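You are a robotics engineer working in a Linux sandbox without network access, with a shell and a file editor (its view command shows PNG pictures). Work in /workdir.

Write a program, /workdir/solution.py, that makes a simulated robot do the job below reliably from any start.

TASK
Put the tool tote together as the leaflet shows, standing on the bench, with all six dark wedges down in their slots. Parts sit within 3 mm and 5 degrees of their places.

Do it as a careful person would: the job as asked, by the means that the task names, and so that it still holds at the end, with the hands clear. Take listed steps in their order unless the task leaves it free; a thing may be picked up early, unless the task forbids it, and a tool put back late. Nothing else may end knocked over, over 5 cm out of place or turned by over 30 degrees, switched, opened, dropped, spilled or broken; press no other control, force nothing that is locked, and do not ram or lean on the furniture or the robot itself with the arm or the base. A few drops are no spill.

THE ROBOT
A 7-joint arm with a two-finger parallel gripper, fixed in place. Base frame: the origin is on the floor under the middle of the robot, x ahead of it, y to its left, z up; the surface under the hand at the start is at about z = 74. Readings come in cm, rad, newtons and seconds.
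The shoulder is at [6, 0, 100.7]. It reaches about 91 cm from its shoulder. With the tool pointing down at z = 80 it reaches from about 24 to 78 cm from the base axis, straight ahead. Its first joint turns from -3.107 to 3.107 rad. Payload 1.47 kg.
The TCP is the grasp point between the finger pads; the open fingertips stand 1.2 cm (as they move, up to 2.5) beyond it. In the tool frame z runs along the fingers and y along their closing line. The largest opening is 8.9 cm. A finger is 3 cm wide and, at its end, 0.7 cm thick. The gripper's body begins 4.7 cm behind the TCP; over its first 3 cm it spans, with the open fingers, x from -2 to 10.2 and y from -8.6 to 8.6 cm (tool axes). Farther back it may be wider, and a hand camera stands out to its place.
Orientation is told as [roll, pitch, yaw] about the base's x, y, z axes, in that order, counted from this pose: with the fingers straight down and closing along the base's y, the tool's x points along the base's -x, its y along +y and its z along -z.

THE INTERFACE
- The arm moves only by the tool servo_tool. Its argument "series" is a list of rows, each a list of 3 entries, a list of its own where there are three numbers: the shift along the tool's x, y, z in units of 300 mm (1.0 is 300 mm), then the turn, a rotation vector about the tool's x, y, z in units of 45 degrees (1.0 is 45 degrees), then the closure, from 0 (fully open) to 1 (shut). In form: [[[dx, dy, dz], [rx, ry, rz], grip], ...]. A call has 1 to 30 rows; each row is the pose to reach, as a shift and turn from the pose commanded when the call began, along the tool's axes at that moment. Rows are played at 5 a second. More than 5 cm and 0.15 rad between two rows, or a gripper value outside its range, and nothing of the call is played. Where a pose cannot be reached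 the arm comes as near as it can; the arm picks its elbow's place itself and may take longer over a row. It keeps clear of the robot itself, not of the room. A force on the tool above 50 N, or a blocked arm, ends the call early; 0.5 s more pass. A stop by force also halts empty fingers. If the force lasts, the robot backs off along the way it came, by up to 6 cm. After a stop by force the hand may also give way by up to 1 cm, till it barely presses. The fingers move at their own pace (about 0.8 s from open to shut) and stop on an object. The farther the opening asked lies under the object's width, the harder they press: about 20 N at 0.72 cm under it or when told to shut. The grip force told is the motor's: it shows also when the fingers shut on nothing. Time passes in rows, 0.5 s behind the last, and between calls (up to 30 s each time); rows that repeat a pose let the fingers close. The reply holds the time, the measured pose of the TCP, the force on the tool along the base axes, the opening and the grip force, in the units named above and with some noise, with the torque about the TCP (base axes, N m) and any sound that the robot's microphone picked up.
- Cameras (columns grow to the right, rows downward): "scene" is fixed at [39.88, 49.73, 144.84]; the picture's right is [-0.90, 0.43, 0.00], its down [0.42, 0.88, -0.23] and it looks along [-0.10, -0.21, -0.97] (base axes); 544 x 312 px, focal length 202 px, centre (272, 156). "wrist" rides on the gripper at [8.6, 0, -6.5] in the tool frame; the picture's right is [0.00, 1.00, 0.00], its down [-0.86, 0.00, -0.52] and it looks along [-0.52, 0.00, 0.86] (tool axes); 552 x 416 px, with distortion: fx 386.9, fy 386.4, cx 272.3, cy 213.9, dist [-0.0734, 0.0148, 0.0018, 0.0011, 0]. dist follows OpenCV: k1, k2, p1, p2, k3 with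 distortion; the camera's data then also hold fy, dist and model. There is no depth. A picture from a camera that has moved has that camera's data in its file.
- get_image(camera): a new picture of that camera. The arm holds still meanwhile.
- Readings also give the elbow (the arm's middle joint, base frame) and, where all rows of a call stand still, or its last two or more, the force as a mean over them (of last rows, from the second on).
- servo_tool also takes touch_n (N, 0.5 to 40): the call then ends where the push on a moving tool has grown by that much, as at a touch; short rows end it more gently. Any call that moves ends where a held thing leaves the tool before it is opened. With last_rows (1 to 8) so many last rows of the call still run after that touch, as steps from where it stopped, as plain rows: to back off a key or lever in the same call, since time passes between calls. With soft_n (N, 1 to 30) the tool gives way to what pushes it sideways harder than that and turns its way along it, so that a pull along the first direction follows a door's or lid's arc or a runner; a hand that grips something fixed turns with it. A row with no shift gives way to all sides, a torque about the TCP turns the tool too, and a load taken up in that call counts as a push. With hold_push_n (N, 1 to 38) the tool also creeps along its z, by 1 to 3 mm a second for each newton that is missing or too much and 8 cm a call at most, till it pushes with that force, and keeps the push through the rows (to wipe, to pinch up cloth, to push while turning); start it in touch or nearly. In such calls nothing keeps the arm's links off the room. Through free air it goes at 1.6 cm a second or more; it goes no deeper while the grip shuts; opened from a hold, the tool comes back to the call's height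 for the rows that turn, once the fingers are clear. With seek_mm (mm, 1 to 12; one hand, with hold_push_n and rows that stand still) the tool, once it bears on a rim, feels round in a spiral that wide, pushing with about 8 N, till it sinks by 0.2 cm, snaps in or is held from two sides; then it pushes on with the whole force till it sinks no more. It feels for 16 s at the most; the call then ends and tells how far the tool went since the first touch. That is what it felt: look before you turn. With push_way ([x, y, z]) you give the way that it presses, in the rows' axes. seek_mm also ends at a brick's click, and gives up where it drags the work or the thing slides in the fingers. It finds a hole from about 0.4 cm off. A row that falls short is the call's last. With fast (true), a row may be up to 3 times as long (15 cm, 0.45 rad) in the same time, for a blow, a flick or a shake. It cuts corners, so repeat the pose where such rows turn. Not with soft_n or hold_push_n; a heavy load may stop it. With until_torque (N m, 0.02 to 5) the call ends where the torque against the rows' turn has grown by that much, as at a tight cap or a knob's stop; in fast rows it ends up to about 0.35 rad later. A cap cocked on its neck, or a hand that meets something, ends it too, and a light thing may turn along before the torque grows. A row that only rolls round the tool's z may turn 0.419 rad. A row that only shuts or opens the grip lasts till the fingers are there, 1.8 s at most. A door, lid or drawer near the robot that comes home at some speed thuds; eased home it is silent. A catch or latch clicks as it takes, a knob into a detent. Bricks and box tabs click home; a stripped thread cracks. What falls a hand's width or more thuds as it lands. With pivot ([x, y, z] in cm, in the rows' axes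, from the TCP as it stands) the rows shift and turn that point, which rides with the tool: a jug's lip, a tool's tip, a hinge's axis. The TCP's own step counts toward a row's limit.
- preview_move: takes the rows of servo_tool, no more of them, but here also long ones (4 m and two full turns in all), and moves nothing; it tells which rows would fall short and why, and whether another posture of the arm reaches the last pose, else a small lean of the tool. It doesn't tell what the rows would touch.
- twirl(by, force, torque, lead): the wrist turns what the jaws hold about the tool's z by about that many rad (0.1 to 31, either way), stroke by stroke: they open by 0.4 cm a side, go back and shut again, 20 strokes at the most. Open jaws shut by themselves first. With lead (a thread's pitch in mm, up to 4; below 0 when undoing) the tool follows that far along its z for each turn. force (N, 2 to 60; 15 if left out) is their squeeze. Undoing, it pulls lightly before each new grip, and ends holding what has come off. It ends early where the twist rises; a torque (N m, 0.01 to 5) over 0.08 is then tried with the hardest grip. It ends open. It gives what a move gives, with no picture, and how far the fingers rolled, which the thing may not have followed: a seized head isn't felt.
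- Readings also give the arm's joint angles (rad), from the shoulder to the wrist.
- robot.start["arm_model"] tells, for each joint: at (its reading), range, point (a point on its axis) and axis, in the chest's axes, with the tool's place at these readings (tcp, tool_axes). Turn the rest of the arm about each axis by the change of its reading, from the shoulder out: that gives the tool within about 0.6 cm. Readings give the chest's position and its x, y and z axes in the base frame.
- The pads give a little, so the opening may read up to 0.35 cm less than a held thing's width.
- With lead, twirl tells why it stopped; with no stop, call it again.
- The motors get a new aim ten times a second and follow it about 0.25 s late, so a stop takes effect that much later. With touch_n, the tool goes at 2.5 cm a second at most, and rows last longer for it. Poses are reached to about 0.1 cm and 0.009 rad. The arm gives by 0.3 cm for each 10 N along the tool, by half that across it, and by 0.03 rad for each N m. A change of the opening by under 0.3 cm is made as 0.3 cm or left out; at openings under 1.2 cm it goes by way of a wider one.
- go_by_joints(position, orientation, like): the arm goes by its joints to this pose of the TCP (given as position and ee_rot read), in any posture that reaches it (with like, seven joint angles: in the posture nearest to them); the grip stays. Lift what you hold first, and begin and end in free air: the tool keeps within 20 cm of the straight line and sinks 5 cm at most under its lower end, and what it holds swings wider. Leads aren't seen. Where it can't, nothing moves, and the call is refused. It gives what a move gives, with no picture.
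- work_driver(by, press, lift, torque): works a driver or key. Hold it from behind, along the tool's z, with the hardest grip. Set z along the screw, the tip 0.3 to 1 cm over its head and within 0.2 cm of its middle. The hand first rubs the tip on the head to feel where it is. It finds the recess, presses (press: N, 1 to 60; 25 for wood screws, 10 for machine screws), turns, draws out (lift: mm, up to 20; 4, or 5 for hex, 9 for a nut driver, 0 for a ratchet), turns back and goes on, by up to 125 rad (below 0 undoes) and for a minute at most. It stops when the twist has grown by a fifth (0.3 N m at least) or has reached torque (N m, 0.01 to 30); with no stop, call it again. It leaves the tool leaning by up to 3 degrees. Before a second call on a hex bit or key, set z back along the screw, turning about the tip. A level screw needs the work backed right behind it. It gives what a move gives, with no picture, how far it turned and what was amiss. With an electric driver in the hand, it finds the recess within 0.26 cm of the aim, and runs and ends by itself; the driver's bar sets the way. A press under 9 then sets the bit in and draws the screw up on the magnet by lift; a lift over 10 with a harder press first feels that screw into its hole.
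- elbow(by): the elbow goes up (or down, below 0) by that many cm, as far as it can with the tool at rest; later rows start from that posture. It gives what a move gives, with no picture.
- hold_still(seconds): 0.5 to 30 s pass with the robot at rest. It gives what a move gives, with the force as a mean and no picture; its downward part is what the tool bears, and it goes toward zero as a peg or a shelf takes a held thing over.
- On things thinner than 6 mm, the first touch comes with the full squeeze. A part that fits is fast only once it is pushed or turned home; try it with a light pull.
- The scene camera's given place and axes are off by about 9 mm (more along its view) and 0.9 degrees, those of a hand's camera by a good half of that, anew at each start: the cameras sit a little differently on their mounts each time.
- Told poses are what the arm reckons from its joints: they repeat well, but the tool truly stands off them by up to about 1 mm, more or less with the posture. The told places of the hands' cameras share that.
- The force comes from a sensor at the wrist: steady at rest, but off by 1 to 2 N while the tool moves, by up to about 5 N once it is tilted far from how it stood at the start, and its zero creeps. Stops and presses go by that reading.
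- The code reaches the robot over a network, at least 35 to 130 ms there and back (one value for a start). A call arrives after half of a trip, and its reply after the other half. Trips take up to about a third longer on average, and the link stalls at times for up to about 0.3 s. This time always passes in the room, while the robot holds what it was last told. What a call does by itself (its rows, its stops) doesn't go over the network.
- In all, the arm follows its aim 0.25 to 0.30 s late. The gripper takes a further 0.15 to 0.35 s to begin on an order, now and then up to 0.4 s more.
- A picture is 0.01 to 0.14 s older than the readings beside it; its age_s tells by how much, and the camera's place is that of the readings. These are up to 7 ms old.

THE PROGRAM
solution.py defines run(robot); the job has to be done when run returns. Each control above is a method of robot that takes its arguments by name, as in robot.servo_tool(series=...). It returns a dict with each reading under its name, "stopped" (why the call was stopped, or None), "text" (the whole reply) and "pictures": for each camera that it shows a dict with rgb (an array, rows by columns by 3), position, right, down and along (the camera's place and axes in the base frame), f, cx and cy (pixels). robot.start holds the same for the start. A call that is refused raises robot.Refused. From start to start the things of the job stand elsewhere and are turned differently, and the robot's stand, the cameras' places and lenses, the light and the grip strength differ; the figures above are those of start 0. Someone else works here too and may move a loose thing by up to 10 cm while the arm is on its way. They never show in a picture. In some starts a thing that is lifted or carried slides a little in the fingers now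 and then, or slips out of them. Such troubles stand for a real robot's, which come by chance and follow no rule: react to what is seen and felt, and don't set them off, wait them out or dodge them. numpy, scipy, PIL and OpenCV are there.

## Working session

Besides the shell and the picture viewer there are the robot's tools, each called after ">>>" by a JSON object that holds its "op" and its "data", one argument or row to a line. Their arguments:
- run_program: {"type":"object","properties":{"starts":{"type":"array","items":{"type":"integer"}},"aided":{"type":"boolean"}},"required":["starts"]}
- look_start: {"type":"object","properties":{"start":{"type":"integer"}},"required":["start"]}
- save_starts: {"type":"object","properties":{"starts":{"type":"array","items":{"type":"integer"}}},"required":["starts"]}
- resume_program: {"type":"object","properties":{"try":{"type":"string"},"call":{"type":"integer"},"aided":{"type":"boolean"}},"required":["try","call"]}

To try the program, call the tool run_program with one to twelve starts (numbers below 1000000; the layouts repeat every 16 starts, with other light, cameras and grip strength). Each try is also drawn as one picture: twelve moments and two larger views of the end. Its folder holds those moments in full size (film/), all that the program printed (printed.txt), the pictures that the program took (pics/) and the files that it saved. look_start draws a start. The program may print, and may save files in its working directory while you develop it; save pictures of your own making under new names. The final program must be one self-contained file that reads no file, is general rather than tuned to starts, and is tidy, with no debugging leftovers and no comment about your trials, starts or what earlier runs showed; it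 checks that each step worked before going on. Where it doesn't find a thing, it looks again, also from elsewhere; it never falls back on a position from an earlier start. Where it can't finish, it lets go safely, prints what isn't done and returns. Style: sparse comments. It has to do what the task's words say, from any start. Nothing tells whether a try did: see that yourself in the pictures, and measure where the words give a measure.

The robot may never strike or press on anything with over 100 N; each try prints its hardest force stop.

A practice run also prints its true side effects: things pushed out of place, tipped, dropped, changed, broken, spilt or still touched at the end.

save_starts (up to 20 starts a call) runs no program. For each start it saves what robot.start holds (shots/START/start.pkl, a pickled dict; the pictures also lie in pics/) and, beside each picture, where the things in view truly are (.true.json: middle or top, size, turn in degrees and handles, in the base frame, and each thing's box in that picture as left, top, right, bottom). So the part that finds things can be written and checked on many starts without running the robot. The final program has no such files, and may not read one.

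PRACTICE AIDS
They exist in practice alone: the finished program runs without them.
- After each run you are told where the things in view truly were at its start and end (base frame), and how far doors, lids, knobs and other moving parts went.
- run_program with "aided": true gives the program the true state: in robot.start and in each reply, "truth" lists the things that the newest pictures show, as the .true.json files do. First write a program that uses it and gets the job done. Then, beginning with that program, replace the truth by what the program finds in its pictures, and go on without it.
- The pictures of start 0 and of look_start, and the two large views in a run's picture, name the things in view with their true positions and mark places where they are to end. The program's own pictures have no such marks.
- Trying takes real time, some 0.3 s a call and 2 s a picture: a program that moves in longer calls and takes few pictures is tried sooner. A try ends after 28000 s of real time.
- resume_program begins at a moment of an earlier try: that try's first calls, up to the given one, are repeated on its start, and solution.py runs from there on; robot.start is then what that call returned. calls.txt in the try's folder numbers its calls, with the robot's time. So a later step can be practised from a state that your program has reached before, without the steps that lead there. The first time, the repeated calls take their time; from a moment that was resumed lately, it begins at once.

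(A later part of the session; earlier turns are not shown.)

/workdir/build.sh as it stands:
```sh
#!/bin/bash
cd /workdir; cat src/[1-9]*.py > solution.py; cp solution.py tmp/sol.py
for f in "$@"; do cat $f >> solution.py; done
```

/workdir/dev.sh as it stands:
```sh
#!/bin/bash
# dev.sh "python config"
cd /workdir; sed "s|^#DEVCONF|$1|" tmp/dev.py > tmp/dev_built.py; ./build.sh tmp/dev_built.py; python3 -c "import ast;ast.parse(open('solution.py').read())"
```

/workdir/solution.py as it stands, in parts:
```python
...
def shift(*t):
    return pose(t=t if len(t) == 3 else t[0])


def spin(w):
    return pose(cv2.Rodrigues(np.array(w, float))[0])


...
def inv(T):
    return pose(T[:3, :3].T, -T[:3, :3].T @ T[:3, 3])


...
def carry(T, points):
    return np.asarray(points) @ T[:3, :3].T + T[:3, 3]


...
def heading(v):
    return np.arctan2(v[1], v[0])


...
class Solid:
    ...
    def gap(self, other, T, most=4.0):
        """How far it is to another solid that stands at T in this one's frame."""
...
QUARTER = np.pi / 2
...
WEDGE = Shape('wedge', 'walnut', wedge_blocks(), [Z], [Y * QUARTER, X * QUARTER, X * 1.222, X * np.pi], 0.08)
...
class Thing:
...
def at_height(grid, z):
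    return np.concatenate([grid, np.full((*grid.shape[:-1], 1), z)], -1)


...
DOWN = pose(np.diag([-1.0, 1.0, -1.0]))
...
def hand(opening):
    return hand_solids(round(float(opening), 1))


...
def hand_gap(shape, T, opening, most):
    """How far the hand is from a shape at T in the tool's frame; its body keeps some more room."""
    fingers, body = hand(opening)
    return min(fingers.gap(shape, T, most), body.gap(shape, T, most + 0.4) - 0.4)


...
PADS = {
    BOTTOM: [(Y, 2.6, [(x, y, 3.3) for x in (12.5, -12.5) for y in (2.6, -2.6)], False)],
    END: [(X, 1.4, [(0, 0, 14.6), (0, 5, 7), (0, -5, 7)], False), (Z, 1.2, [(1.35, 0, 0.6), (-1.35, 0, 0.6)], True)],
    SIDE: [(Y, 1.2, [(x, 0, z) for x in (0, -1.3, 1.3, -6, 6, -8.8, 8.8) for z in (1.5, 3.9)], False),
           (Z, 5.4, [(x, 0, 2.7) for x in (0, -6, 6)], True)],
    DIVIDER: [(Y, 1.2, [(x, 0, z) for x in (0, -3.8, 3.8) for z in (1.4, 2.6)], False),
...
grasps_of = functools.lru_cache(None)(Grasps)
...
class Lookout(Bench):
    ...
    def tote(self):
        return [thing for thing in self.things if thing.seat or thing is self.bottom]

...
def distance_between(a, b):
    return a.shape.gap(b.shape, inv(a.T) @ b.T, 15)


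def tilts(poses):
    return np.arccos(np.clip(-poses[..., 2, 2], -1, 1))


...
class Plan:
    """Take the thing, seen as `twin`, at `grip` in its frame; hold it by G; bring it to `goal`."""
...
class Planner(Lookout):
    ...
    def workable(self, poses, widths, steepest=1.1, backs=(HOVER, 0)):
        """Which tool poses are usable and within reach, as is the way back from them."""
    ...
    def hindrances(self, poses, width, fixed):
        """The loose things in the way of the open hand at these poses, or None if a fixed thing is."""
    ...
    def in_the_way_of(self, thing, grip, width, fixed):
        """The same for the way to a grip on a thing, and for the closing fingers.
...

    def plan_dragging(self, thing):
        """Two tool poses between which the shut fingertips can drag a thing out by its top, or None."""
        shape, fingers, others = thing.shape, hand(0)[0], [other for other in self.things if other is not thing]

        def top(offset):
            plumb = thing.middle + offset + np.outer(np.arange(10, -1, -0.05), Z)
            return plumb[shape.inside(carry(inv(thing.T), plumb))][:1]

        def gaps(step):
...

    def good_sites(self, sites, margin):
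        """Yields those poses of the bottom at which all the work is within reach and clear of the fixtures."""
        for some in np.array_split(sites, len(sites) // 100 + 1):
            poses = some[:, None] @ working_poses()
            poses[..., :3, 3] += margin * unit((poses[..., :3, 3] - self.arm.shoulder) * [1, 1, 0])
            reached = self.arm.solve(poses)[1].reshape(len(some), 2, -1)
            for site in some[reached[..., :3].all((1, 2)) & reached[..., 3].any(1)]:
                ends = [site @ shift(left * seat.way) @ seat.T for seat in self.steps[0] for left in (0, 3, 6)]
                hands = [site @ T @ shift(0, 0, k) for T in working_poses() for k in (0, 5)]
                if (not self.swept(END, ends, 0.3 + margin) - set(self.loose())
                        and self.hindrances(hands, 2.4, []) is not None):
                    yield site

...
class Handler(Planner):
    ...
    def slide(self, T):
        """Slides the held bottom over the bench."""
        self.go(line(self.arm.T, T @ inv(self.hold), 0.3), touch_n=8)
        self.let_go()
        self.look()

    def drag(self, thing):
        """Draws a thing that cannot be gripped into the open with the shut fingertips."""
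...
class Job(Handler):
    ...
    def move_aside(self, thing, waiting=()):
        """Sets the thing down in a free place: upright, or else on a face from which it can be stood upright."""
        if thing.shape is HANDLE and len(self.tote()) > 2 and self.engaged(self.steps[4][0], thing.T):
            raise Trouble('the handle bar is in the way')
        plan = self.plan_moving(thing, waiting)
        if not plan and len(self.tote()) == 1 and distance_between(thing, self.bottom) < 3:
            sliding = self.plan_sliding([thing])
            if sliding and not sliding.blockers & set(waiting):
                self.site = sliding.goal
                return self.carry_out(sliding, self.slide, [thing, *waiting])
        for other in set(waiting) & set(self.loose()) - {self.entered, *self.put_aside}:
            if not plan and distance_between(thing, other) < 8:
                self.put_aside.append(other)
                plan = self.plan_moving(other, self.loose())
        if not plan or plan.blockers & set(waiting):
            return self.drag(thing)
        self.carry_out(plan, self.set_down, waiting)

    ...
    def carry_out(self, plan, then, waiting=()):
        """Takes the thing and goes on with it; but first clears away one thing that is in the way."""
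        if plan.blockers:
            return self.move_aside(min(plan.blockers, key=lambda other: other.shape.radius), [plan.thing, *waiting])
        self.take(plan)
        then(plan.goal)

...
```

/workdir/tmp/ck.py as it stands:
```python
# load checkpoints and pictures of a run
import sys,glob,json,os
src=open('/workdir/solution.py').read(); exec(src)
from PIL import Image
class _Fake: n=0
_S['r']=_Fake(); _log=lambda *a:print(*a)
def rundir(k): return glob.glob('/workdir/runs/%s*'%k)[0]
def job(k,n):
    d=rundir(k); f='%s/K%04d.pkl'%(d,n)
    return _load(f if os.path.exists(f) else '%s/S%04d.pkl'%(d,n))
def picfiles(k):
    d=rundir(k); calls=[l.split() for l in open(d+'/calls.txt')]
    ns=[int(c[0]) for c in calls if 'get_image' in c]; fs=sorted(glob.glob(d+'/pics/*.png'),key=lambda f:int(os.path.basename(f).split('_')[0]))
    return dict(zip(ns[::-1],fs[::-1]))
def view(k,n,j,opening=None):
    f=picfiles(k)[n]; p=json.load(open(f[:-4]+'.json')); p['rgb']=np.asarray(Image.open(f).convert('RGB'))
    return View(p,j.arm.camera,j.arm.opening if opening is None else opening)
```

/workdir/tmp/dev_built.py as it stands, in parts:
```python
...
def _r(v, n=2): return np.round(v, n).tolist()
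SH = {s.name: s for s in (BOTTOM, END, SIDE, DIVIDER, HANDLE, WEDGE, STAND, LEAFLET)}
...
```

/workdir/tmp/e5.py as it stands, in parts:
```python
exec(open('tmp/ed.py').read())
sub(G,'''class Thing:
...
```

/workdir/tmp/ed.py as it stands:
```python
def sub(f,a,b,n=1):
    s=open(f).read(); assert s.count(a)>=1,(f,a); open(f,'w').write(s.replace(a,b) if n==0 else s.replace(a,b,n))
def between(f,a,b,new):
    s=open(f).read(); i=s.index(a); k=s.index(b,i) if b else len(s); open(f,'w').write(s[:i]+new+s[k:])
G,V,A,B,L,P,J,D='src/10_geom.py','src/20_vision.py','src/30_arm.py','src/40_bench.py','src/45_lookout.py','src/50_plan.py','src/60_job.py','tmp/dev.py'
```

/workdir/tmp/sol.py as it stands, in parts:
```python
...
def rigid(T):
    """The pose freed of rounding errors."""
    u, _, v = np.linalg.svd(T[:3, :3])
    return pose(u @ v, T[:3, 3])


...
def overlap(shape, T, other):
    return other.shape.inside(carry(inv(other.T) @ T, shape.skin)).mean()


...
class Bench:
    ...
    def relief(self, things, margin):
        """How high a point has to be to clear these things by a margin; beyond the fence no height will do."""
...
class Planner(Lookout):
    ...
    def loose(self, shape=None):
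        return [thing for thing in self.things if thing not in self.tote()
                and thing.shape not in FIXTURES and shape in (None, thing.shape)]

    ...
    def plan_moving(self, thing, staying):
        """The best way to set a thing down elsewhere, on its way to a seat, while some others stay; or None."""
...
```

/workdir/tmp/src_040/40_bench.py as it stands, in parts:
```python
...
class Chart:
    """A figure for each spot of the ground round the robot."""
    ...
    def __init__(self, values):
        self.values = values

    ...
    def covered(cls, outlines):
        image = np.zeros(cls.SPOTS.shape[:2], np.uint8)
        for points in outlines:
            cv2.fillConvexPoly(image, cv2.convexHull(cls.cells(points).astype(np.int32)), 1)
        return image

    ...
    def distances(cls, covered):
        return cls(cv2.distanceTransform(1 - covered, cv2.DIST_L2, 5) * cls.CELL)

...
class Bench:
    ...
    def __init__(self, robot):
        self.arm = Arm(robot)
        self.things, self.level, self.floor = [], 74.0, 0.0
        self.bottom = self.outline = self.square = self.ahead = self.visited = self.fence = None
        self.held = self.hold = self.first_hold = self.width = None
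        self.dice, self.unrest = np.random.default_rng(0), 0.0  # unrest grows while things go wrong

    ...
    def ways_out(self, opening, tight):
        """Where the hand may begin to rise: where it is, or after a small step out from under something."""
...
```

```bash
cd /workdir; for f in runs/02[5-9]_*/log.txt runs/03*_*/log.txt runs/040_*/log.txt; do if grep -q ' drag ' $f; then echo $f; grep -E ' drag |  found' $f | grep -A1 ' drag ' | cut -c1-90 | head -12; fi; done; sed -n 140,350p src/50_plan.py; sed -n 150,184p src/30_arm.py
```

```text
runs/028_start237/log.txt
 859 drag wedge [53.6, 21.9, 78.3]
 859 drag wedge [53.6, 21.9, 78.3]
 859 drag wedge [53.6, 21.9, 78.3]
 874 drag wedge [53.6, 21.9, 78.3]
 874 drag wedge [53.6, 21.9, 78.3]
 874 drag wedge [53.6, 21.9, 78.3]
 890 drag wedge [53.6, 21.9, 78.3]
runs/028_start241/log.txt
1363 drag wedge [60.0, 21.4, 78.3]
runs/028_start242/log.txt
1014 drag wedge [56.3, 40.9, 77.7]
1014 drag wedge [56.3, 40.9, 77.7]
1014 drag wedge [56.3, 40.9, 77.7]
runs/030_start258/log.txt
 906 drag wedge [31.6, 49.0, 74.5]
 935   found [31.5, 48.9, 74.5] up [-1.0, -0.0, -0.0]
 935 drag wedge [31.5, 48.9, 74.5]
 961   found [31.3, 48.3, 74.5] up [-1.0, -0.0, -0.0]
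 961 drag wedge [31.3, 48.3, 74.5]
 987   found [31.2, 48.0, 74.5] up [-1.0, 0.0, -0.0]
 987 drag wedge [31.2, 48.0, 74.5]
1014   found [31.1, 43.0, 74.5] up [-1.0, -0.01, 0.0]
--
1053 drag wedge [44.1, 35.1, 74.5]
1078   found [44.2, 34.7, 74.5] up [-1.0, 0.0, -0.0]
1078 drag wedge [44.2, 34.7, 74.5]
runs/030_start267/log.txt
 939 drag wedge [54.6, 20.4, 74.5]
 962   found [59.4, 18.5, 74.5] up [-1.0, 0.0, 0.0]
runs/031_start271/log.txt
 954 drag handle bar [28.7, 20.4, 74.7]
 954 drag handle bar [28.7, 20.4, 74.7]
 954 drag handle bar [28.7, 20.4, 74.7]
 954 drag handle bar [28.7, 20.4, 74.7]
 971 drag handle bar [28.7, 20.4, 74.7]
 971 drag handle bar [28.7, 20.4, 74.7]
 971 drag handle bar [28.7, 20.4, 74.7]
 989 drag handle bar [28.7, 20.4, 74.7]
 989 drag handle bar [28.7, 20.4, 74.7]
 989 drag handle bar [28.7, 20.4, 74.7]
1007 drag handle bar [28.7, 20.4, 74.7]
    def astray(self, seat, T):
        """How far the leads of a part at T are off their way."""
        on_way = self.place_of(seat, self.depth_left(seat, T))
        return min(norm(carry(T @ twin, seat.leads) - carry(on_way, seat.leads)).max() for twin in seat.shape.twins)

    def in_holes(self, seat, T):
        """For each end, whether a bar at T is in its hole."""
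        holes = carry(inv(T) @ self.place_of(seat), seat.leads) - HANDLE.middle
        return (np.abs(holes) < (14.6, 0.8, 0.8)).all(1)

    def engaged(self, seat, T):
        """Whether a part at T has entered the seat, if only by a little."""
        if seat.shape is HANDLE:
            return self.in_holes(seat, T).any()
        return -4 < self.depth_left(seat, T) < seat.gates[0] - 0.1 and self.astray(seat, T) < 0.5

    def workable(self, poses, widths, steepest=1.1, backs=(HOVER, 0)):
        """Which tool poses are usable and within reach, as is the way back from them."""
        good = usable(poses, widths, self.level, steepest)
        good &= self.beyond_fence(poses[:, :3, 3] - 55 * poses[:, :3, 2]) < 4  # the elbow swings the way the hand leans
        for back in backs:
            if good.any():
                q, reached = self.arm.solve(poses[good] @ shift(0, 0, -back))
                links = self.arm.links(q)
                clear = (links[..., 2] > np.maximum(self.skyline(links), self.level + 9)).all(1)
                good[good] = reached & (clear | (tilts(poses[good]) < 0.35))
        return good

    def hindrances(self, poses, width, fixed):
        """The loose things in the way of the open hand at these poses, or None if a fixed thing is."""
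        found, fixtures = set(), [thing for thing in self.things if thing.shape in FIXTURES]
        for T in poses:
            def near(things, gap):
                return {t for t in things if hand_gap(t.shape, inv(T) @ t.T, width + SPARE, 0.5) < gap}

            if (self.beyond_fence(carry(T, hand(width + SPARE)[1].hull)).max() > 10
                    or near(fixed, 0.15) or near(fixtures, 0.45)):
                return None
            found |= near(set(self.loose()) - set(fixed), 0.45)
        return found

    def in_the_way_of(self, thing, grip, width, fixed):
        """The same for the way to a grip on a thing, and for the closing fingers.

        A grip at which they have met something twice is not tried again.
        """
        bumps = sum(norm((T - grip)[:3, 3]) < 2 and np.abs(np.diag(inv(T) @ grip)).min() > 0.94 for T in self.bumps)
        pinched = {other for other in self.things
                   if other is not thing and hand(width)[0].gap(other.shape, inv(grip) @ other.T, 0.3) < -0.1}
        if bumps < 2 and pinched <= set(self.loose()) - set(fixed):
            found = self.hindrances([grip @ shift(0, 0, -back) for back in (0, 2, 4, HOVER)], width, fixed)
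            return None if found is None else found | pinched

    def burden(self, thing):
        """The loose things that lie or lean on this one."""
        return {other for other in self.loose() if other.middle[2] > thing.middle[2] + 0.2
                and abs(other.T[2, 2]) < 0.999 and thing.shape.gap(other.shape, inv(thing.T) @ other.T, 0.3) < 0.2}

    def swept(self, shape, poses, gap=0.8):
        """The things other than the tote that a part would meet at these poses."""
        return {thing for thing in self.things if thing not in self.tote()
                and any(shape.gap(thing.shape, inv(T) @ thing.T, gap + 0.1) < gap for T in poses)}

    def grip_costs(self, shape, T):
        """Steep, broad grips over the middle are the best."""
        grasps = grasps_of(shape)
        poses = T @ grasps.G
        lever = norm((poses[:, :3, 3] + 1.5 * poses[:, :3, 2] - carry(T, shape.middle))[:, :2])
        hard_to_see = 0.9 * np.abs(grasps.G[:, 0, 1]) if shape is WEDGE else 0
        variety = self.unrest * self.dice.random(len(poses))  # so that a plan that fails is not made again and again
        return tilts(poses) + 0.12 * lever - 0.7 * np.log(grasps.area) + hard_to_see + variety

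    def stroke_from(self, seat, tool):
        """How far the fingers can carry the bar from here before they come up to an end."""
        along = (tool[..., :3, 3] - self.place_of(seat)[:3, 3]) @ self.way_out(seat)
        return along - np.where(along > 11, 13.45, -7.95)

    def strokes(self, seat, left, homes):
        """For each grip on the bar, the depth that is left at the end of its stroke."""
        way = self.way_out(seat)
        along = (homes[:, :3, 3] - self.place_of(seat)[:3, 3]) @ way
        until = np.maximum(seat.short, left - self.stroke_from(seat, shift(left * way) @ homes))
        sees_tip = (homes[:, :3, 0] @ way < -0.9) & (np.abs(along + 7.5) < 0.8)
        for gate in seat.gates:
            if left > gate - 0.3:
                until = np.where(sees_tip, until, np.maximum(until, gate + 0.6))
        return until

    def seat_grips(self, seat, left):
        """The grips that suit the seat, best first: index, cost and the depth that they leave."""
        grasps, place = grasps_of(seat.shape), self.place_of(seat)
        homes, way = place @ grasps.G, self.way_out(seat)
        until = self.strokes(seat, left, homes) if seat.shape is HANDLE else np.full(len(homes), seat.short)
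        good = clear_grips(seat.step) & ((until == seat.short) | (until < min(left, seat.gates[0]) - 2))
        for depth, backs in (np.full(len(homes), left), (1.5, 0)), (until, (HOVER, 0)):
            poses = homes[good]
            poses[:, :3, 3] += np.outer(depth[good], way)
            good[good] = self.workable(poses, grasps.width[good], backs=backs)
        costs = self.grip_costs(seat.shape, place) + until
        if seat.shape is HANDLE:
            costs -= homes[:, :3, 0] @ way  # better with the tote in view
        return sorted(((i, costs[i], until[i]) for i in np.nonzero(good)[0]), key=lambda row: row[1])

    def plan_fitting(self, seat, things, left):
        """The best way to bring one of these things to the seat, or None."""
        grasps, rows = grasps_of(seat.shape), self.seat_grips(seat, left)
        swept = self.swept(seat.shape, [self.place_of(seat, depth) for depth in np.linspace(0, left + 0.6, 12)])
        if not rows or (seat.shape is HANDLE and swept - set(self.loose())):
            return None
        index, swept, options = np.array([row[0] for row in rows]), swept & set(self.loose()), []
        homes = self.place_of(seat) @ grasps.G[index]
        fixed = [part for part in self.tote() if seat.shape is HANDLE or (part.seat and part.seat.step > seat.step)]

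        @functools.lru_cache(None)
        def at_seat(i, until):
            poses = [self.place_of(seat, depth) @ grasps.G[i] for depth in np.linspace(until, left, 4)]
            return self.hindrances(poses + [poses[0] @ shift(0, 0, -back) for back in (2, 4)], grasps.width[i], fixed)

        for thing, twin in itertools.product(things, seat.shape.twins):
            poses = thing.T @ twin @ grasps.G[index]
            far = 0.015 * norm(thing.middle - self.place_of(seat)[:3, 3])
            if left == seat.start or norm(rotvec(inv(self.place_of(seat)) @ thing.T @ twin)) < 1:
                for k in np.nonzero(self.workable(poses, grasps.width[index], 0.8))[0]:
                    cost = rows[k][1] + tilts(poses[k]) + far + 0.15 * self.arm.swing(poses[k], homes[k])
                    options.append((cost, k, thing, twin))
        best = None
        for cost, k, thing, twin in sorted(options, key=lambda option: option[0]):
            if best and cost > best.cost - 0.2:
                break
            i, _, until = rows[k]
            G, width, there = grasps.G[i], grasps.width[i], at_seat(i, until)
            if there is None:
                continue
            here = self.in_the_way_of(thing, thing.T @ twin @ G, width, [thing, *self.tote()])
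            if here is not None:
                plan = Plan(thing, twin, G, width, until, cost, (here | there | swept | self.burden(thing)) - {thing})
                best = plan if best is None or plan.cost < best.cost else best
        return best

    def stays_at_hand(self, thing):
        """Whether the thing can still be taken by a good grip when the tote is built."""
        grasps, twins, fixed = grasps_of(thing.shape), thing.shape.twins, self.tote_to_be()
        grips = np.argsort(self.grip_costs(thing.shape, thing.T))[:16]
        poses = np.concatenate([thing.T @ twin @ grasps.G[grips] for twin in twins])
        widths = np.tile(grasps.width[grips], len(twins))
        return any(self.in_the_way_of(thing, poses[k], widths[k] + 1, fixed) is not None
                   for k in np.nonzero(self.workable(poses, widths))[0])

    def free_spots(self, thing, rest):
        """Poses on the bench with room round them, clear of the work on the tote, and their costs."""
        reach, shape = 19 if self.open_seats(END) else 15, thing.shape
        taken = [other.corners for other in self.things if other is not thing]
        taken.append(carry(self.tote_to_be()[0].T, box(-reach, reach, -7.5, 7.5, 0, 0)))
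        bench = Chart.covered([self.outline])
        room = Chart(np.minimum(Chart.distances(Chart.covered(taken)).values, 3 * Chart.distances(1 - bench).values))
        grid = Chart.SPOTS[::3, ::3][bench[::3, ::3] > 0]
        awkward = np.maximum(0, np.abs(norm(grid - self.arm.shoulder[:2]) - 48) - 12)
        far = 0.02 * norm(grid - thing.middle[:2]) + 0.01 * norm(grid - self.bottom.middle[:2])
        far += sum(3 * (norm(grid - stop) < 6) for stop in thing.stops)
        skin, rows = np.r_[shape.hull, carry(inv(rest), underside(carry(rest, shape.skin), 1.2))], []
        for turn in np.linspace(0, 2 * np.pi, 24 if shape.radius > 8 else 12, endpoint=False):
            T = shift(0, 0, self.level) @ spin(turn * Z) @ self.square @ rest
            least = room(grid[:, None] + carry(T, skin)[:, :2]).min(1)
            costs = far + 0.1 * awkward + 0.5 * np.maximum(0, 5 - least) + self.unrest * self.dice.random(len(grid))
            costs[least < 1.5] = np.inf
            for _ in range(12):
                k = costs.argmin()
                rows += [(shift(*grid[k], 0) @ T, costs[k])] if costs[k] < np.inf else []
                costs[norm(grid - grid[k]) < 7] = np.inf
        return np.array([T for T, _ in rows]).reshape(-1, 4, 4), np.array([cost for _, cost in rows])

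    def resting_places(self, thing, rests, steepest, margin):
        """The free places for a thing: their poses, the cost of going on from each, and of each grip there.

        A thing that has fallen over may need several moves, with a new grip for each, to reach its seat.
        """
        shape, grasps, tables = thing.shape, grasps_of(thing.shape), []
        relief = self.relief([other for other in self.things if other is not thing] + self.tote_to_be(), margin)
        for rest in rests:
            spots, costs = self.free_spots(thing, rest)
            for twin in shape.twins if len(spots) else ():
                grips = np.nonzero(usable(rest @ twin @ grasps.G, grasps.width, -0.02, steepest))[0]
                _, samples, family = np.unique(grasps.family[grips], return_index=True, return_inverse=True)
                good = np.zeros((len(spots), len(samples)), bool)
                for k, i in enumerate(grips[samples]):
                    skin = hand_skin(grasps.width[i] + SPARE)
                    skin = underside(carry(rest @ twin @ grasps.G[i], np.r_[skin, skin - HOVER * Z]), 1.3)
                    skin = carry(inv(rest), skin) @ spots[:, :3, :3].transpose(0, 2, 1) + spots[:, None, :3, 3]
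                    good[:, k] = (skin[..., 2] > relief(skin)).all(1)
                at, by = np.nonzero(good)
                tried = grips[samples[by]]
                good[at, by] = self.workable(spots[at] @ twin @ grasps.G[tried], grasps.width[tried])
                table = np.where(good[:, family], self.grip_costs(shape, rest @ twin)[grips] + 2, np.inf)
                tables.append((rest, spots @ twin, costs, grips, table.astype(np.float32)))
        to_seat = np.full(len(grasps.G), 30.0)
        for i, cost, _ in (row for seat in self.open_seats(shape) for row in self.seat_grips(seat, seat.start)):
            to_seat[i] = min(to_seat[i], cost + 2)
        to_seat[tilts(grasps.G) > 0.75] = np.inf
        for _ in range(4):
            onward = [np.min([(table + to_seat[grips]).min(1, initial=99) for other, _, _, grips, table in tables
                              if other is rest], 0) + costs for rest, _, costs, _, _ in tables]
            for (_, _, _, grips, table), ahead in zip(tables, onward):
                to_seat[grips] = np.minimum(to_seat[grips], (table + ahead[:, None]).min(0))
        return [(spots, ahead, grips, table) for (_, spots, _, grips, table), ahead in zip(tables, onward)]

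    def best_spot(self, thing, G, width, spots, costs):
        """The cheapest of these spots at which the thing can be set down by this grip, and its cost; or None."""
        order = np.argsort(costs)[:min(30, (costs < 99).sum())]
        for k in order[self.workable(spots[order] @ G, width)]:
            if self.in_the_way_of(thing, spots[k] @ G, width, self.tote()) in (set(), {thing}):
                return spots[k], costs[k]
# and whether a corner of the pads may have to do, as on things that lie flat.
PADS = {
    BOTTOM: [(Y, 2.6, [(x, y, 3.3) for x in (12.5, -12.5) for y in (2.6, -2.6)], False)],
    END: [(X, 1.4, [(0, 0, 14.6), (0, 5, 7), (0, -5, 7)], False), (Z, 1.2, [(1.35, 0, 0.6), (-1.35, 0, 0.6)], True)],
    SIDE: [(Y, 1.2, [(x, 0, z) for x in (0, -1.3, 1.3, -6, 6, -8.8, 8.8) for z in (1.5, 3.9)], False),
           (Z, 5.4, [(x, 0, 2.7) for x in (0, -6, 6)], True)],
    DIVIDER: [(Y, 1.2, [(x, 0, z) for x in (0, -3.8, 3.8) for z in (1.4, 2.6)], False),
              (Z, 4, [(x, 0, 2) for x in (0, -3.8, 3.8)], True)],
    HANDLE: [(Y, 2.4, [(x, 0, 0.8) for x in np.linspace(-12, 12, 17)], False),
             (Y, 2.4, [(0, 0, 0.8)], True), (Z, 1.6, [(x, 0, 0.8) for x in (0, -6, 6)], False)],
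    WEDGE: [(Y, 2.4, [(0, 0, 3.2)], True), (X, 1.2, [(0, 0, 3.2)], True)],
}
PAD = at_height(floor_grid((-1.35, -1.1), (1.4, 2.3), 0.18), 0)[..., [0, 2, 1]].reshape(-1, 3)
FULL_BITES = [(0, bite) for bite in (1.4, 0.9, 0.55, 0.3, 0.1)]
CORNER_BITES = list(itertools.product((0, -0.6, 0.6, -0.9, 0.9, -1.2, 1.2), (1.2, 0.8, 0.4, 0.25, 0.1, -0.05, -0.2)))


class Grasps:
    """The ways to hold a shape: tool poses in its frame, with their widths and the pads' area on it.

    Those of a family differ only in how much of the pads they use.
    """

    def __init__(self, shape):
        turns, found, families = np.linspace(0, 2 * np.pi, 48 if shape is WEDGE else 24, endpoint=False), [], {}
        for (axis, width, spots, corner), sign, turn in itertools.product(PADS[shape], (1, -1), turns):
            ahead = carry(spin(turn * axis), np.roll(axis, 1))
            R = np.c_[np.cross(sign * axis, ahead), sign * axis, ahead]
            for spot, (aside, bite) in itertools.product(spots, CORNER_BITES if corner else FULL_BITES):
                G = pose(R, spot) @ shift(aside, 0, bite - 2.35)
                area = 0.18 ** 2 * min(shape.inside(carry(G, PAD + y * (width / 2 - 0.1) * Y)).sum() for y in (1, -1))
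                if (area > (0.5 if corner else 1.2) and hand(width)[1].gap(shape, inv(G), 0.4) >= 0.4
                        and hand(width + 0.4)[0].gap(shape, inv(G), 0.1) >= 0.1):
                    found.append((G, width, area, families.setdefault((width, sign, turn, spot), len(families))))
        self.G, self.width, self.area, self.family = map(np.array, zip(*found))
```

```bash
cd /workdir; export OMP_NUM_THREADS=1; grep -n 'grasps_of' src/*.py | cut -c1-140 | head -4; grep -n -B3 -A3 'def grasps_of\|^grasps_of' src/[1-9]*.py; grep -n 'def go' -A22 src/40_bench.py;  cat > tmp/e1.py <<'EOF'
exec(open('tmp/ed.py').read())
sub(A, """PAD = at_height(""", """MAKESHIFT_PADS = {WEDGE: [(X, 1.2, [(0, 0, 1.2)], True), (Y, 1.2, [(0, 0, 1.0)], True), (Z, 4.2, [(0, 0, 2.1)], True)]}
PAD = at_height(""")
sub(A, "    def __init__(self, shape):\n        turns, found", "    def __init__(self, shape, makeshift=False):\n        pads = PADS[shape] + (MAKESHIFT_PADS.get(shape, []) if makeshift else [])\n        turns, found")
sub(A, "itertools.product(PADS[shape], (1, -1), turns)", "itertools.product(pads, (1, -1), turns)")
between(P, "    def plan_dragging(self, thing):", "    def good_sites(", '''    def ways_out(self, thing):
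        """Steps over the bench that do not bring a thing closer to others; those into the open come first."""
        def gaps(step):
            moved = [Thing(thing.shape, shift(k * step) @ thing.T) for k in (0, 0.2, 0.4, 0.7, 1)]
            return [min(5, *(distance_between(a, b) for b in self.things if b is not thing)) for a in moved]

        inside, rows = Chart.distances(1 - Chart.covered([self.outline])), []
        for step in (5 * carry(spin(turn * Z), X) for turn in np.arange(16) * np.pi / 8):
            room, margin = gaps(step), min(5, inside(thing.middle + step))
            if min(room) > room[0] - 0.3 and margin > 0:
                rows.append((sum(room) + margin + 3 * self.unrest * self.dice.random(), step))
        return [step for _, step in sorted(rows, key=lambda row: -row[0])]

    def plan_drawing(self, thing):
        """A way to pinch a thing that is hemmed in and to draw it out, or None."""
        if all(distance_between(thing, other) > 4 for other in self.things if other is not thing):
            return None
        grasps, steps, fixed = grasps_of(thing.shape, True), self.ways_out(thing), [thing, *self.tote()]
        poses = thing.T @ grasps.G
        order = np.argsort(tilts(poses) - 0.7 * np.log(grasps.area) + self.unrest * self.dice.random(len(poses)))
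        for i in order[self.workable(poses[order], grasps.width[order])]:
            width = grasps.width[i]
            for step in steps if self.in_the_way_of(thing, poses[i], width, fixed) == set() else ():
                path = np.array([shift(k * step) @ poses[i] for k in (0.2, 0.5, 1)])
                if self.workable(path, width).all() and self.hindrances(path, width, self.tote()) in (set(), {thing}):
                    return Plan(thing, np.eye(4), grasps.G[i], width, shift(step) @ thing.T, 0, set())

    def plan_dragging(self, thing):
        """Two tool poses between which the shut fingertips can drag a thing out by its top, or None."""
        shape, fingers, others = thing.shape, hand(0)[0], [other for other in self.things if other is not thing]

        def top(offset):
            plumb = thing.middle + offset + np.outer(np.arange(10, -1, -0.05), Z)
            return plumb[shape.inside(carry(inv(thing.T), plumb))][:1]

        for step in self.ways_out(thing):
            spots = np.concatenate([top(k * step) for k in (0, -0.08, 0.2)])
            for lean, spot, side, quarters in itertools.product((0, 0.3, 0.6), spots, (0, 0.5, -0.5, 1, -1), range(4)):
                T = spin((heading(step) + side) * Z) @ spin(lean * Y) @ spin(quarters * QUARTER * Z) @ DOWN
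                tips = carry(T, fingers.hull)
                T = shift(spot - tips[tips[:, 2] < tips[:, 2].min() + 0.1].mean(0)) @ T
                if lean and fingers.gap(shape, inv(T) @ thing.T) < -0.12:
                    continue
                poses = np.array([T @ shift(0, 0, -4), T, shift(step / 2) @ T, shift(step) @ T])
                if self.workable(poses, 0, backs=(0,)).all() and all(
                        hand_gap(other.shape, inv(P) @ other.T, 0, 0.5) > 0.3 for P in poses for other in others):
                    return poses[[1, 3]]

''')
sub(J, """            return self.drag(thing)
""", """            plan = self.plan_drawing(thing)
            return self.carry_out(plan, self.slide) if plan else self.drag(thing)
""")
sub(J, '"""Slides the held bottom over the bench."""', '"""Slides the held thing over the bench."""')
EOF
cat tmp/ed.py; python3 tmp/e1.py; ./dev.sh "MAX_TROUBLE=14"; awk 'length>120' src/[1-9]*.py; grep -c 'def good_sites' solution.py
```

```text
src/30_arm.py:187:grasps_of = functools.lru_cache(None)(Grasps)
src/50_plan.py:74:    grasps = grasps_of(seat.shape)
src/50_plan.py:205:        grasps = grasps_of(shape)
src/50_plan.py:230:        grasps, place = grasps_of(seat.shape), self.place_of(seat)
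src/30_arm.py-184-        self.G, self.width, self.area, self.family = map(np.array, zip(*found))
src/30_arm.py-185-
src/30_arm.py-186-
src/30_arm.py:187:grasps_of = functools.lru_cache(None)(Grasps)
206:    def go(self, poses, opening=None, **options):
207-        """Follows the poses, minding that what is held stays in the fingers."""
208-        done = self.arm.follow(poses, opening, **options)
209-        if self.held:
210-            self.held.T = self.arm.T @ self.hold
211-            if not done:
212-                self.arm.force()
213-            if self.arm.opening < self.width - 0.55:
214-                thing, self.held = self.held, None
215-                thing.T = self.arm.measured @ self.hold
216-                thing.T, thing.lost = shift((self.level - thing.corners[:, 2].min()) * Z) @ thing.T, True
217-                self.arm.move(shift(3 * Z) @ self.arm.T, touch_n=8)
218-                raise Trouble(f'the {thing.shape.name} slipped out')
219-        return done
220-
221-    def travel(self, goal, opening=None, descend=True):
222-        arm = self.arm
223-        if not self.held and abs(arm.joints[2]) > 0.35 and self.room(arm.T, arm.opening, 4) > 3.5:
224-            with contextlib.suppress(arm.robot.Refused):
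225-                arm.by_joints(arm.T)
226-        across, down = self.route(goal, max(arm.opening, opening or 0))
227-        if self.floor:
228-            across, down = across + down, []
def sub(f,a,b,n=1):
    s=open(f).read(); assert s.count(a)>=1,(f,a); open(f,'w').write(s.replace(a,b) if n==0 else s.replace(a,b,n))
def between(f,a,b,new):
    s=open(f).read(); i=s.index(a); k=s.index(b,i) if b else len(s); open(f,'w').write(s[:i]+new+s[k:])
G,V,A,B,L,P,J,D='src/10_geom.py','src/20_vision.py','src/30_arm.py','src/40_bench.py','src/45_lookout.py','src/50_plan.py','src/60_job.py','tmp/dev.py'
1
```

```bash
cd /workdir; export OMP_NUM_THREADS=1; cat > tmp/t34.py <<'EOF'
exec(open('/workdir/tmp/ck.py').read())
import sys
seed=int(sys.argv[1]); N=int(sys.argv[2]); name=sys.argv[3] if len(sys.argv)>3 else 'wedge'
k='041_start298'; rng=np.random.default_rng(seed)
j=job(k,905); w=j.loose(WEDGE)[0]; w.lost=False; sh=SH[name]; w.shape=sh
t=time.time(); print(len(grasps_of(sh).G),len(grasps_of(sh,True).G),time.time()-t)
j.skyline=j.relief(j.things,7)
res=collections.Counter()
for n in range(N):
    if n==0 and seed==0 and sh is WEDGE: w.T=j.bottom.T@rigid(np.array([[.02,.34,-.94,16.95],[-1,0,-.02,.02],[0,.94,.34,.37],[0,0,0,1]])); r=3
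    else:
      while True:
        r=rng.choice([0,1,1,1,1,2,3]) if sh is WEDGE else rng.integers(2)
        w.T=j.bottom.T@shift(rng.uniform(-19,19),rng.uniform(-11,11),0)@spin(rng.uniform(0,7)*Z)@sh.rests[r]
        g=min(distance_between(w,o) for o in j.things if o is not w); m=carry(inv(j.bottom.T),w.middle)
        if 0.02<g<1.5 and not (abs(m[0])<12 and abs(m[1])<5.5) and all(overlap(sh,w.T,o)==0 for o in j.tote()): break
    m=carry(inv(j.bottom.T),w.middle); t=time.time()
    a=j.plan_moving(w,[]); t1=time.time(); b=None if a else j.plan_drawing(w); t2=time.time(); c=None if a or b else j.plan_dragging(w)
    out='move' if a else 'draw' if b else 'drag' if c is not None else 'NONE'; res[out]+=1
    if out!='move': print(r,_r(m,1),_r((inv(j.bottom.T)@w.T)[:3,2],1),out,b and (b.width,_r(b.G[:3,3],1),_r(tilts(w.T@b.G))),round(t1-t),round(t2-t1),round(time.time()-t2),flush=True)
print(res)
EOF
(timeout 560 python3 tmp/t34.py 0 25 > tmp/o0.txt 2>&1 &); timeout 560 python3 tmp/t34.py 1 25 | cut -c1-150; sleep 5; cat tmp/o0.txt | cut -c1-150
```

```text
9168 17058 12.23096776008606
1 [0.4, 5.6, 0.6] [0.5, 0.9, 0.0] NONE None 9 1 10
1 [1.7, -6.7, 0.6] [0.8, 0.6, 0.0] NONE None 6 1 6
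1 [3.3, 7.5, 0.6] [0.4, -0.9, 0.0] NONE None 7 1 4
2 [15.9, 4.2, 1.2] [-0.4, 0.9, 0.0] draw (np.float64(4.2), [-0.8, 1.5, 2.1], 0.13) 7 1 0
1 [-0.4, -6.3, 0.6] [0.6, 0.8, 0.0] NONE None 8 1 6
3 [1.0, -7.7, 1.1] [0.4, -0.8, 0.3] draw (np.float64(1.2), [0.0, 0.8, 5.3], 0.3) 10 1 0
1 [-8.0, -8.9, 0.6] [0.5, -0.9, 0.0] draw (np.float64(2.4), [-2.2, 0.0, 4.7], 0.13) 6 1 0
1 [-1.4, 8.5, 0.6] [-0.6, 0.8, 0.0] NONE None 6 1 3
1 [-3.1, -9.2, 0.6] [1.0, 0.2, 0.0] draw (np.float64(4.2), [-2.0, -1.2, 2.1], 0.0) 6 1 0
1 [1.6, -6.3, 0.6] [0.7, -0.7, 0.0] NONE None 9 1 8
1 [6.2, -7.5, 0.6] [-1.0, 0.0, 0.0] NONE None 7 1 8
1 [-2.7, -8.3, 0.6] [0.9, 0.5, 0.0] drag None 6 1 2
1 [-15.2, -0.5, 0.6] [-0.2, -1.0, 0.0] NONE None 5 0 4
Counter({'move': 12, 'NONE': 8, 'draw': 4, 'drag': 1})
9168 17058 8.806100606918335
3 [15.0, -0.0, 1.1] [-0.9, -0.0, 0.3] draw (np.float64(1.2), [0.0, 2.2, 1.8], 0.35) 8 1 0
1 [-0.5, 8.6, 0.6] [1.0, 0.3, 0.0] NONE None 7 1 2
1 [-3.6, -6.6, 0.6] [0.8, 0.6, 0.0] NONE None 7 0 7
0 [3.6, 7.7, 2.1] [0.0, 0.0, 1.0] drag None 14 4 0
1 [-3.6, 9.0, 0.6] [1.0, 0.3, 0.0] NONE None 10 2 4
1 [-3.2, 7.3, 0.6] [1.0, 0.1, 0.0] NONE None 9 1 7
1 [7.7, 9.8, 0.6] [0.6, 0.8, 0.0] NONE None 9 1 1
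2 [9.4, 7.9, 1.2] [1.0, 0.2, 0.0] NONE None 11 1 2
0 [-6.9, -6.9, 2.1] [0.0, 0.0, 1.0] draw (np.float64(2.4), [1.8, 0.0, 5.2], 0.26) 10 2 0
1 [-16.3, -0.0, 0.6] [0.5, -0.9, 0.0] drag None 10 1 1
1 [3.0, -6.7, 0.6] [0.8, -0.6, 0.0] NONE None 7 0 8
1 [5.9, 9.1, 0.6] [0.9, 0.4, 0.0] NONE None 6 1 1
Counter({'move': 13, 'NONE': 8, 'draw': 2, 'drag': 2})
```

```bash
cd /workdir; ./dev.sh "MAX_TROUBLE=3; RESUME='/workdir/runs/041_start298/S0905.pkl'"
```

```text
(no output)
```

>>> {"op": "resume_program", "data": {
  "try": "041_start298",
  "call": 905
}}

```text
start 298: the program ran to its end; ended at 1749 s after 0 calls; force stops 0; side effects: none; picture: runs/043_start298/film.png
truly, at the start (base frame, cm): tote bottom middle [39.9, 39.6, 76.0], turned -37.0 degrees; tote end middle [27.4, 57.5, 82.2], turned -15.0 degrees; tote end middle [59.8, 31.9, 82.2], turned 143.0 degrees; grooved side middle [28.2, 71.8, 76.7], turned 33.0 degrees; grooved side middle [57.4, 16.5, 76.7], turned 34.0 degrees; tote divider middle [13.6, 60.6, 76.0], turned -28.0 degrees; tote divider middle [83.4, 26.7, 76.0], turned 77.0 degrees; handle bar middle [29.5, 35.5, 74.8], turned -45.0 degrees; tusk wedge middle [37.9, 61.5, 76.1], turned 36.0 degrees; tusk wedge middle [41.0, 11.7, 76.1], turned 127.0 degrees; tusk wedge middle [54.3, 42.1, 76.1], turned -14.0 degrees; tusk wedge middle [38.7, 15.5, 76.1], turned -136.0 degrees; key stand middle [25.6, 29.9, 75.4], turned -45.0 degrees
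truly, at the end (base frame, cm): tote bottom middle [39.8, 39.5, 76.0], turned -38.0 degrees; tote end middle [31.3, 46.1, 82.2], turned -38.0 degrees; tote end middle [48.3, 32.9, 82.2], turned 143.0 degrees; grooved side middle [43.3, 43.9, 79.3], turned 142.0 degrees; grooved side middle [36.4, 35.1, 79.3], turned -38.0 degrees; tote divider middle [37.2, 41.6, 80.0], turned 52.0 degrees; tote divider middle [42.5, 37.4, 80.0], turned 52.0 degrees; handle bar middle [39.8, 39.5, 88.2], turned 142.0 degrees; tusk wedge middle [31.9, 49.0, 77.9], turned -38.0 degrees; tusk wedge middle [28.6, 44.9, 77.9], turned 142.0 degrees; tusk wedge middle [28.0, 48.7, 75.1], turned 52.0 degrees; key stand middle [25.6, 29.9, 75.4], turned -45.0 degrees; leaflet middle [59.7, 62.0, 87.3], turned -40.0 degrees
wn = self.route(goal, max(arm.opening, opening or 0))
                   ~~~~~~~~~~^^^^^^^^^^^^^^^^^^^^^^^^^^^^^^^^^^^^^^
  File "solution.py", line 2618, in f
    o = old(self, *a, **k)
  File "solution.py", line 1073, in route
    for start in self.ways_out(opening, tight):
                 ~~~~~~~~~~~~~^^^^^^^^^^^^^^^^
TypeError: Planner.ways_out() takes 2 positional arguments but 3 were given

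seated 12 cpu 1
```

```bash
cd /workdir; sed -i 's/ways_out(self, thing)/clearing_steps(self, thing)/; s/self.ways_out(thing)/self.clearing_steps(thing)/' src/50_plan.py; grep -n 'ways_out\|clearing_steps' src/[1-9]*.py | cut -c1-150; awk 'length>120' src/[1-9]*.py; cat src/4*.py src/5*.py src/6*.py | grep -oE '^    def [a-z_]+' | sort | uniq -d; ./dev.sh "MAX_TROUBLE=3; RESUME='/workdir/runs/041_start298/S0905.pkl'"
```

```text
src/40_bench.py:182:        for start in self.ways_out(opening, tight):
src/40_bench.py:194:    def ways_out(self, opening, tight):
src/50_plan.py:397:    def clearing_steps(self, thing):
src/50_plan.py:414:        grasps, steps, fixed = grasps_of(thing.shape, True), self.clearing_steps(thing), [thing, *self.tote()]
src/50_plan.py:432:        for step in self.clearing_steps(thing):
    def __init__
```

>>> {"op": "resume_program", "data": {
  "try": "041_start298",
  "call": 905
}}

```text
start 298: the program ran to its end; ended at 2165 s after 150 calls; force stops 0; side effects: none; picture: runs/044_start298/film.png
truly, at the start (base frame, cm): tote bottom middle [39.9, 39.6, 76.0], turned -37.0 degrees; tote end middle [27.4, 57.5, 82.2], turned -15.0 degrees; tote end middle [59.8, 31.9, 82.2], turned 143.0 degrees; grooved side middle [28.2, 71.8, 76.7], turned 33.0 degrees; grooved side middle [57.4, 16.5, 76.7], turned 34.0 degrees; tote divider middle [13.6, 60.6, 76.0], turned -28.0 degrees; tote divider middle [83.4, 26.7, 76.0], turned 77.0 degrees; handle bar middle [29.5, 35.5, 74.8], turned -45.0 degrees; tusk wedge middle [37.9, 61.5, 76.1], turned 36.0 degrees; tusk wedge middle [41.0, 11.7, 76.1], turned 127.0 degrees; tusk wedge middle [54.3, 42.1, 76.1], turned -14.0 degrees; tusk wedge middle [38.7, 15.5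, 76.1], turned -136.0 degrees; key stand middle [25.6, 29.9, 75.4], turned -45.0 degrees
truly, at the end (base frame, cm): tote bottom middle [39.8, 39.5, 76.0], turned -38.0 degrees; tote end middle [31.3, 46.1, 82.2], turned -38.0 degrees; tote end middle [48.3, 32.9, 82.2], turned 143.0 degrees; grooved side middle [43.3, 43.9, 79.3], turned 142.0 degrees; grooved side middle [36.4, 35.1, 79.3], turned -38.0 degrees; tote divider middle [37.2, 41.6, 80.0], turned 52.0 degrees; tote divider middle [42.5, 37.4, 80.0], turned 52.0 degrees; handle bar middle [39.7, 39.5, 88.2], turned 142.0 degrees; tusk wedge middle [31.9, 49.0, 77.9], turned -38.0 degrees; tusk wedge middle [30.2, 47.0, 88.9], turned 142.0 degrees; key stand middle [25.6, 29.9, 75.4], turned -45.0 degrees; leaflet middle [59.7, 62.0, 87.3], turned -40.0 degrees
Trying again: the wedge slipped out.
seated 13 cpu 108
```

```bash
cd /workdir; cat runs/044_start298/log.txt | grep -vE 'cand|check|route' | cut -c1-150 | head -60
```

```text
 905 == next wedge done 12 clock 1748.8 cpu 1
 905 find wedge [23.6, 50.4, 75.1]
 916   found [28.0, 48.7, 75.0] up [0.0, 0.94, 0.34]
 916 take wedge [28.0, 48.7, 75.0] G [0.0, 2.1, 1.8] tilt 0.35 w 1.2 goal [22.9, 53.4, 74.3]
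 920 look  tote 0.94/121 [39.75, 39.4, 73.91] [-0.0, -0.0] 
 923 look held 0.14/12 d[-0.02, 0.0, -0.02] r[0.0, 0.004, 0.0] tote 0.85/56 [39.77, 39.42, 73.93] [-0.0, -0.0] 
 923   opening 1.21
 927 look  tote 0.70/39 [39.77, 39.42, 73.91] [-0.0, -0.0] 
 927 == next wedge done 12 clock 1842.2 cpu 36
 927 take wedge [24.5, 52.2, 75.0] G [0.0, 1.65, 3.02] tilt 0.09 w 1.2 goal [41.4, 57.0, 74.3]
 929 look  tote 0.76/38 [39.77, 39.42, 73.91] [0.0, 0.0] 
 932 look held 0.41/53 d[0.0, -0.02, 0.04] r[0.0, 0.002, -0.001] tote 0.70/8 [39.77, 39.42, 73.91] [0.0, 0.0] 
 932   opening 1.21
 932 set_down
 934   ! servo_tool stopped in row 7: the held thing left the tool; the commanded pose is now the measured one []
 936 TROUBLE the wedge slipped out
 936 == next wedge done 12 clock 1860.5 cpu 40
 936 find wedge [24.8, 56.5, 75.0]
 956   found [25.1, 53.8, 75.1] up [0.0, 1.0, -0.0]
 956 take wedge [25.1, 53.8, 75.1] G [0.0, 1.95, 2.3] tilt 0.0 w 1.2 goal [41.4, 57.0, 74.3]
 960 look  tote 0.84/72 [39.8, 39.42, 73.9] [-0.0, -0.0] 
 963 look held 0.81/13 d[-0.17, -0.02, -0.03] r[0.0, -0.001, -0.001] tote 0.56/13 [39.8, 39.42, 73.91] [0.0, 0.0] 
 963   opening 1.21
 963 set_down
 968 look held 0.22/13 d[-0.17, -0.02, -0.03] r[0.0, -0.001, -0.001] tote 0.02/47 [39.8, 39.42, 73.91] [0.0, 0.0] 
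 975   creep False steps 5 of 2.5 F [-1.2, -1.2, -1.1, -1.1, -1.0, -0.5]
 978 look  tote 0.89/72 [39.68, 39.47, 73.91] [0.0, 0.0] 
 978 == next wedge done 12 clock 1994.0 cpu 81
 978 take wedge [39.5, 57.6, 75.0] G [0.0, 1.17, 4.08] tilt 0.96 w 1.2 goal [26.0, 56.0, 73.9]
 982 look  tote 0.53/62 [39.74, 39.51, 73.91] [0.0, 0.0] 
 985 look held 0.56/49 d[0.02, -0.0, 0.05] r[0.0, 0.005, -0.0] tote 0.53/23 [39.74, 39.51, 73.91] [0.0, 0.0] 
 985   opening 1.21
 985 set_down
 990 look held 0.87/47 d[0.11, -0.02, 2.31] r[0.001, 0.003, -0.0] tote 0.85/57 [39.76, 39.39, 73.9] [-0.0, 0.0] 
 999   creep False steps 7 of 2.5 F [-0.4, -0.2, -0.4, -0.4, -0.5, -0.4, -0.4, 0.9]
1002 look  tote 0.87/127 [39.76, 39.45, 73.91] [-0.0, -0.0] 
1002 == next wedge done 12 clock 2049.9 cpu 86
1002 take wedge [25.8, 56.0, 76.0] G [1.2, 0.0, 4.35] tilt 0.0 w 2.4 goal 0.7
1005 look  tote 0.61/38 [39.76, 39.45, 73.91] [0.0, 0.0] 
1008 look held 0.68/81 d[-0.13, -0.03, 0.01] r[0.001, -0.005, -0.0] tote 0.00/0 [39.76, 39.45, 73.91] [-0.0, -0.0] 
1008   opening 2.39
1011 look held 0.73/75 d[-0.13, -0.01, 0.01] r[0.001, -0.006, -0.0] left 4.52 miss [[22.2, 0.8, 0.0]] rot [-0.005, -0.003, -0.026] tote 0.86/244 [39.7
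1013 look held 0.72/75 d[-0.13, -0.01, 0.01] r[0.001, -0.006, -0.0] left 4.13 miss [[15.8, 0.9, 0.0]] rot [-0.006, -0.003, 0.0] tote 0.88/262 [39.7, 3
1013 align 2.2 0
1015 look held 0.70/82 d[-0.12, -0.01, 0.01] r[0.001, -0.006, -0.0] left 2.35 miss [[0.6, 0.7, 0.0]] rot [-0.007, -0.007, 0.001] tote 0.86/278 [39.73,
1022   creep True steps 6 of 0.55 F [-0.9, -0.9, -0.9, -0.8, -1.0, -0.8, -0.9]
1023 look held 0.85/69 d[-0.12, -0.01, 0.01] r[0.001, -0.006, -0.0] left 1.76 miss [[0.9, 0.5, 0.0]] rot [-0.007, -0.006, 0.001] tote 0.86/279 [39.72,
1035   creep False steps 10 of 1.3 F [-0.8, -0.6, -0.7, -0.9, -1.0, -1.0, -1.1, -1.0, -1.0, 0.2, 1.6]
1038 look  tote 0.82/420 [39.69, 39.46, 73.89] [0.0, 0.0] 
1038 inspect
1054   inspected 14
```

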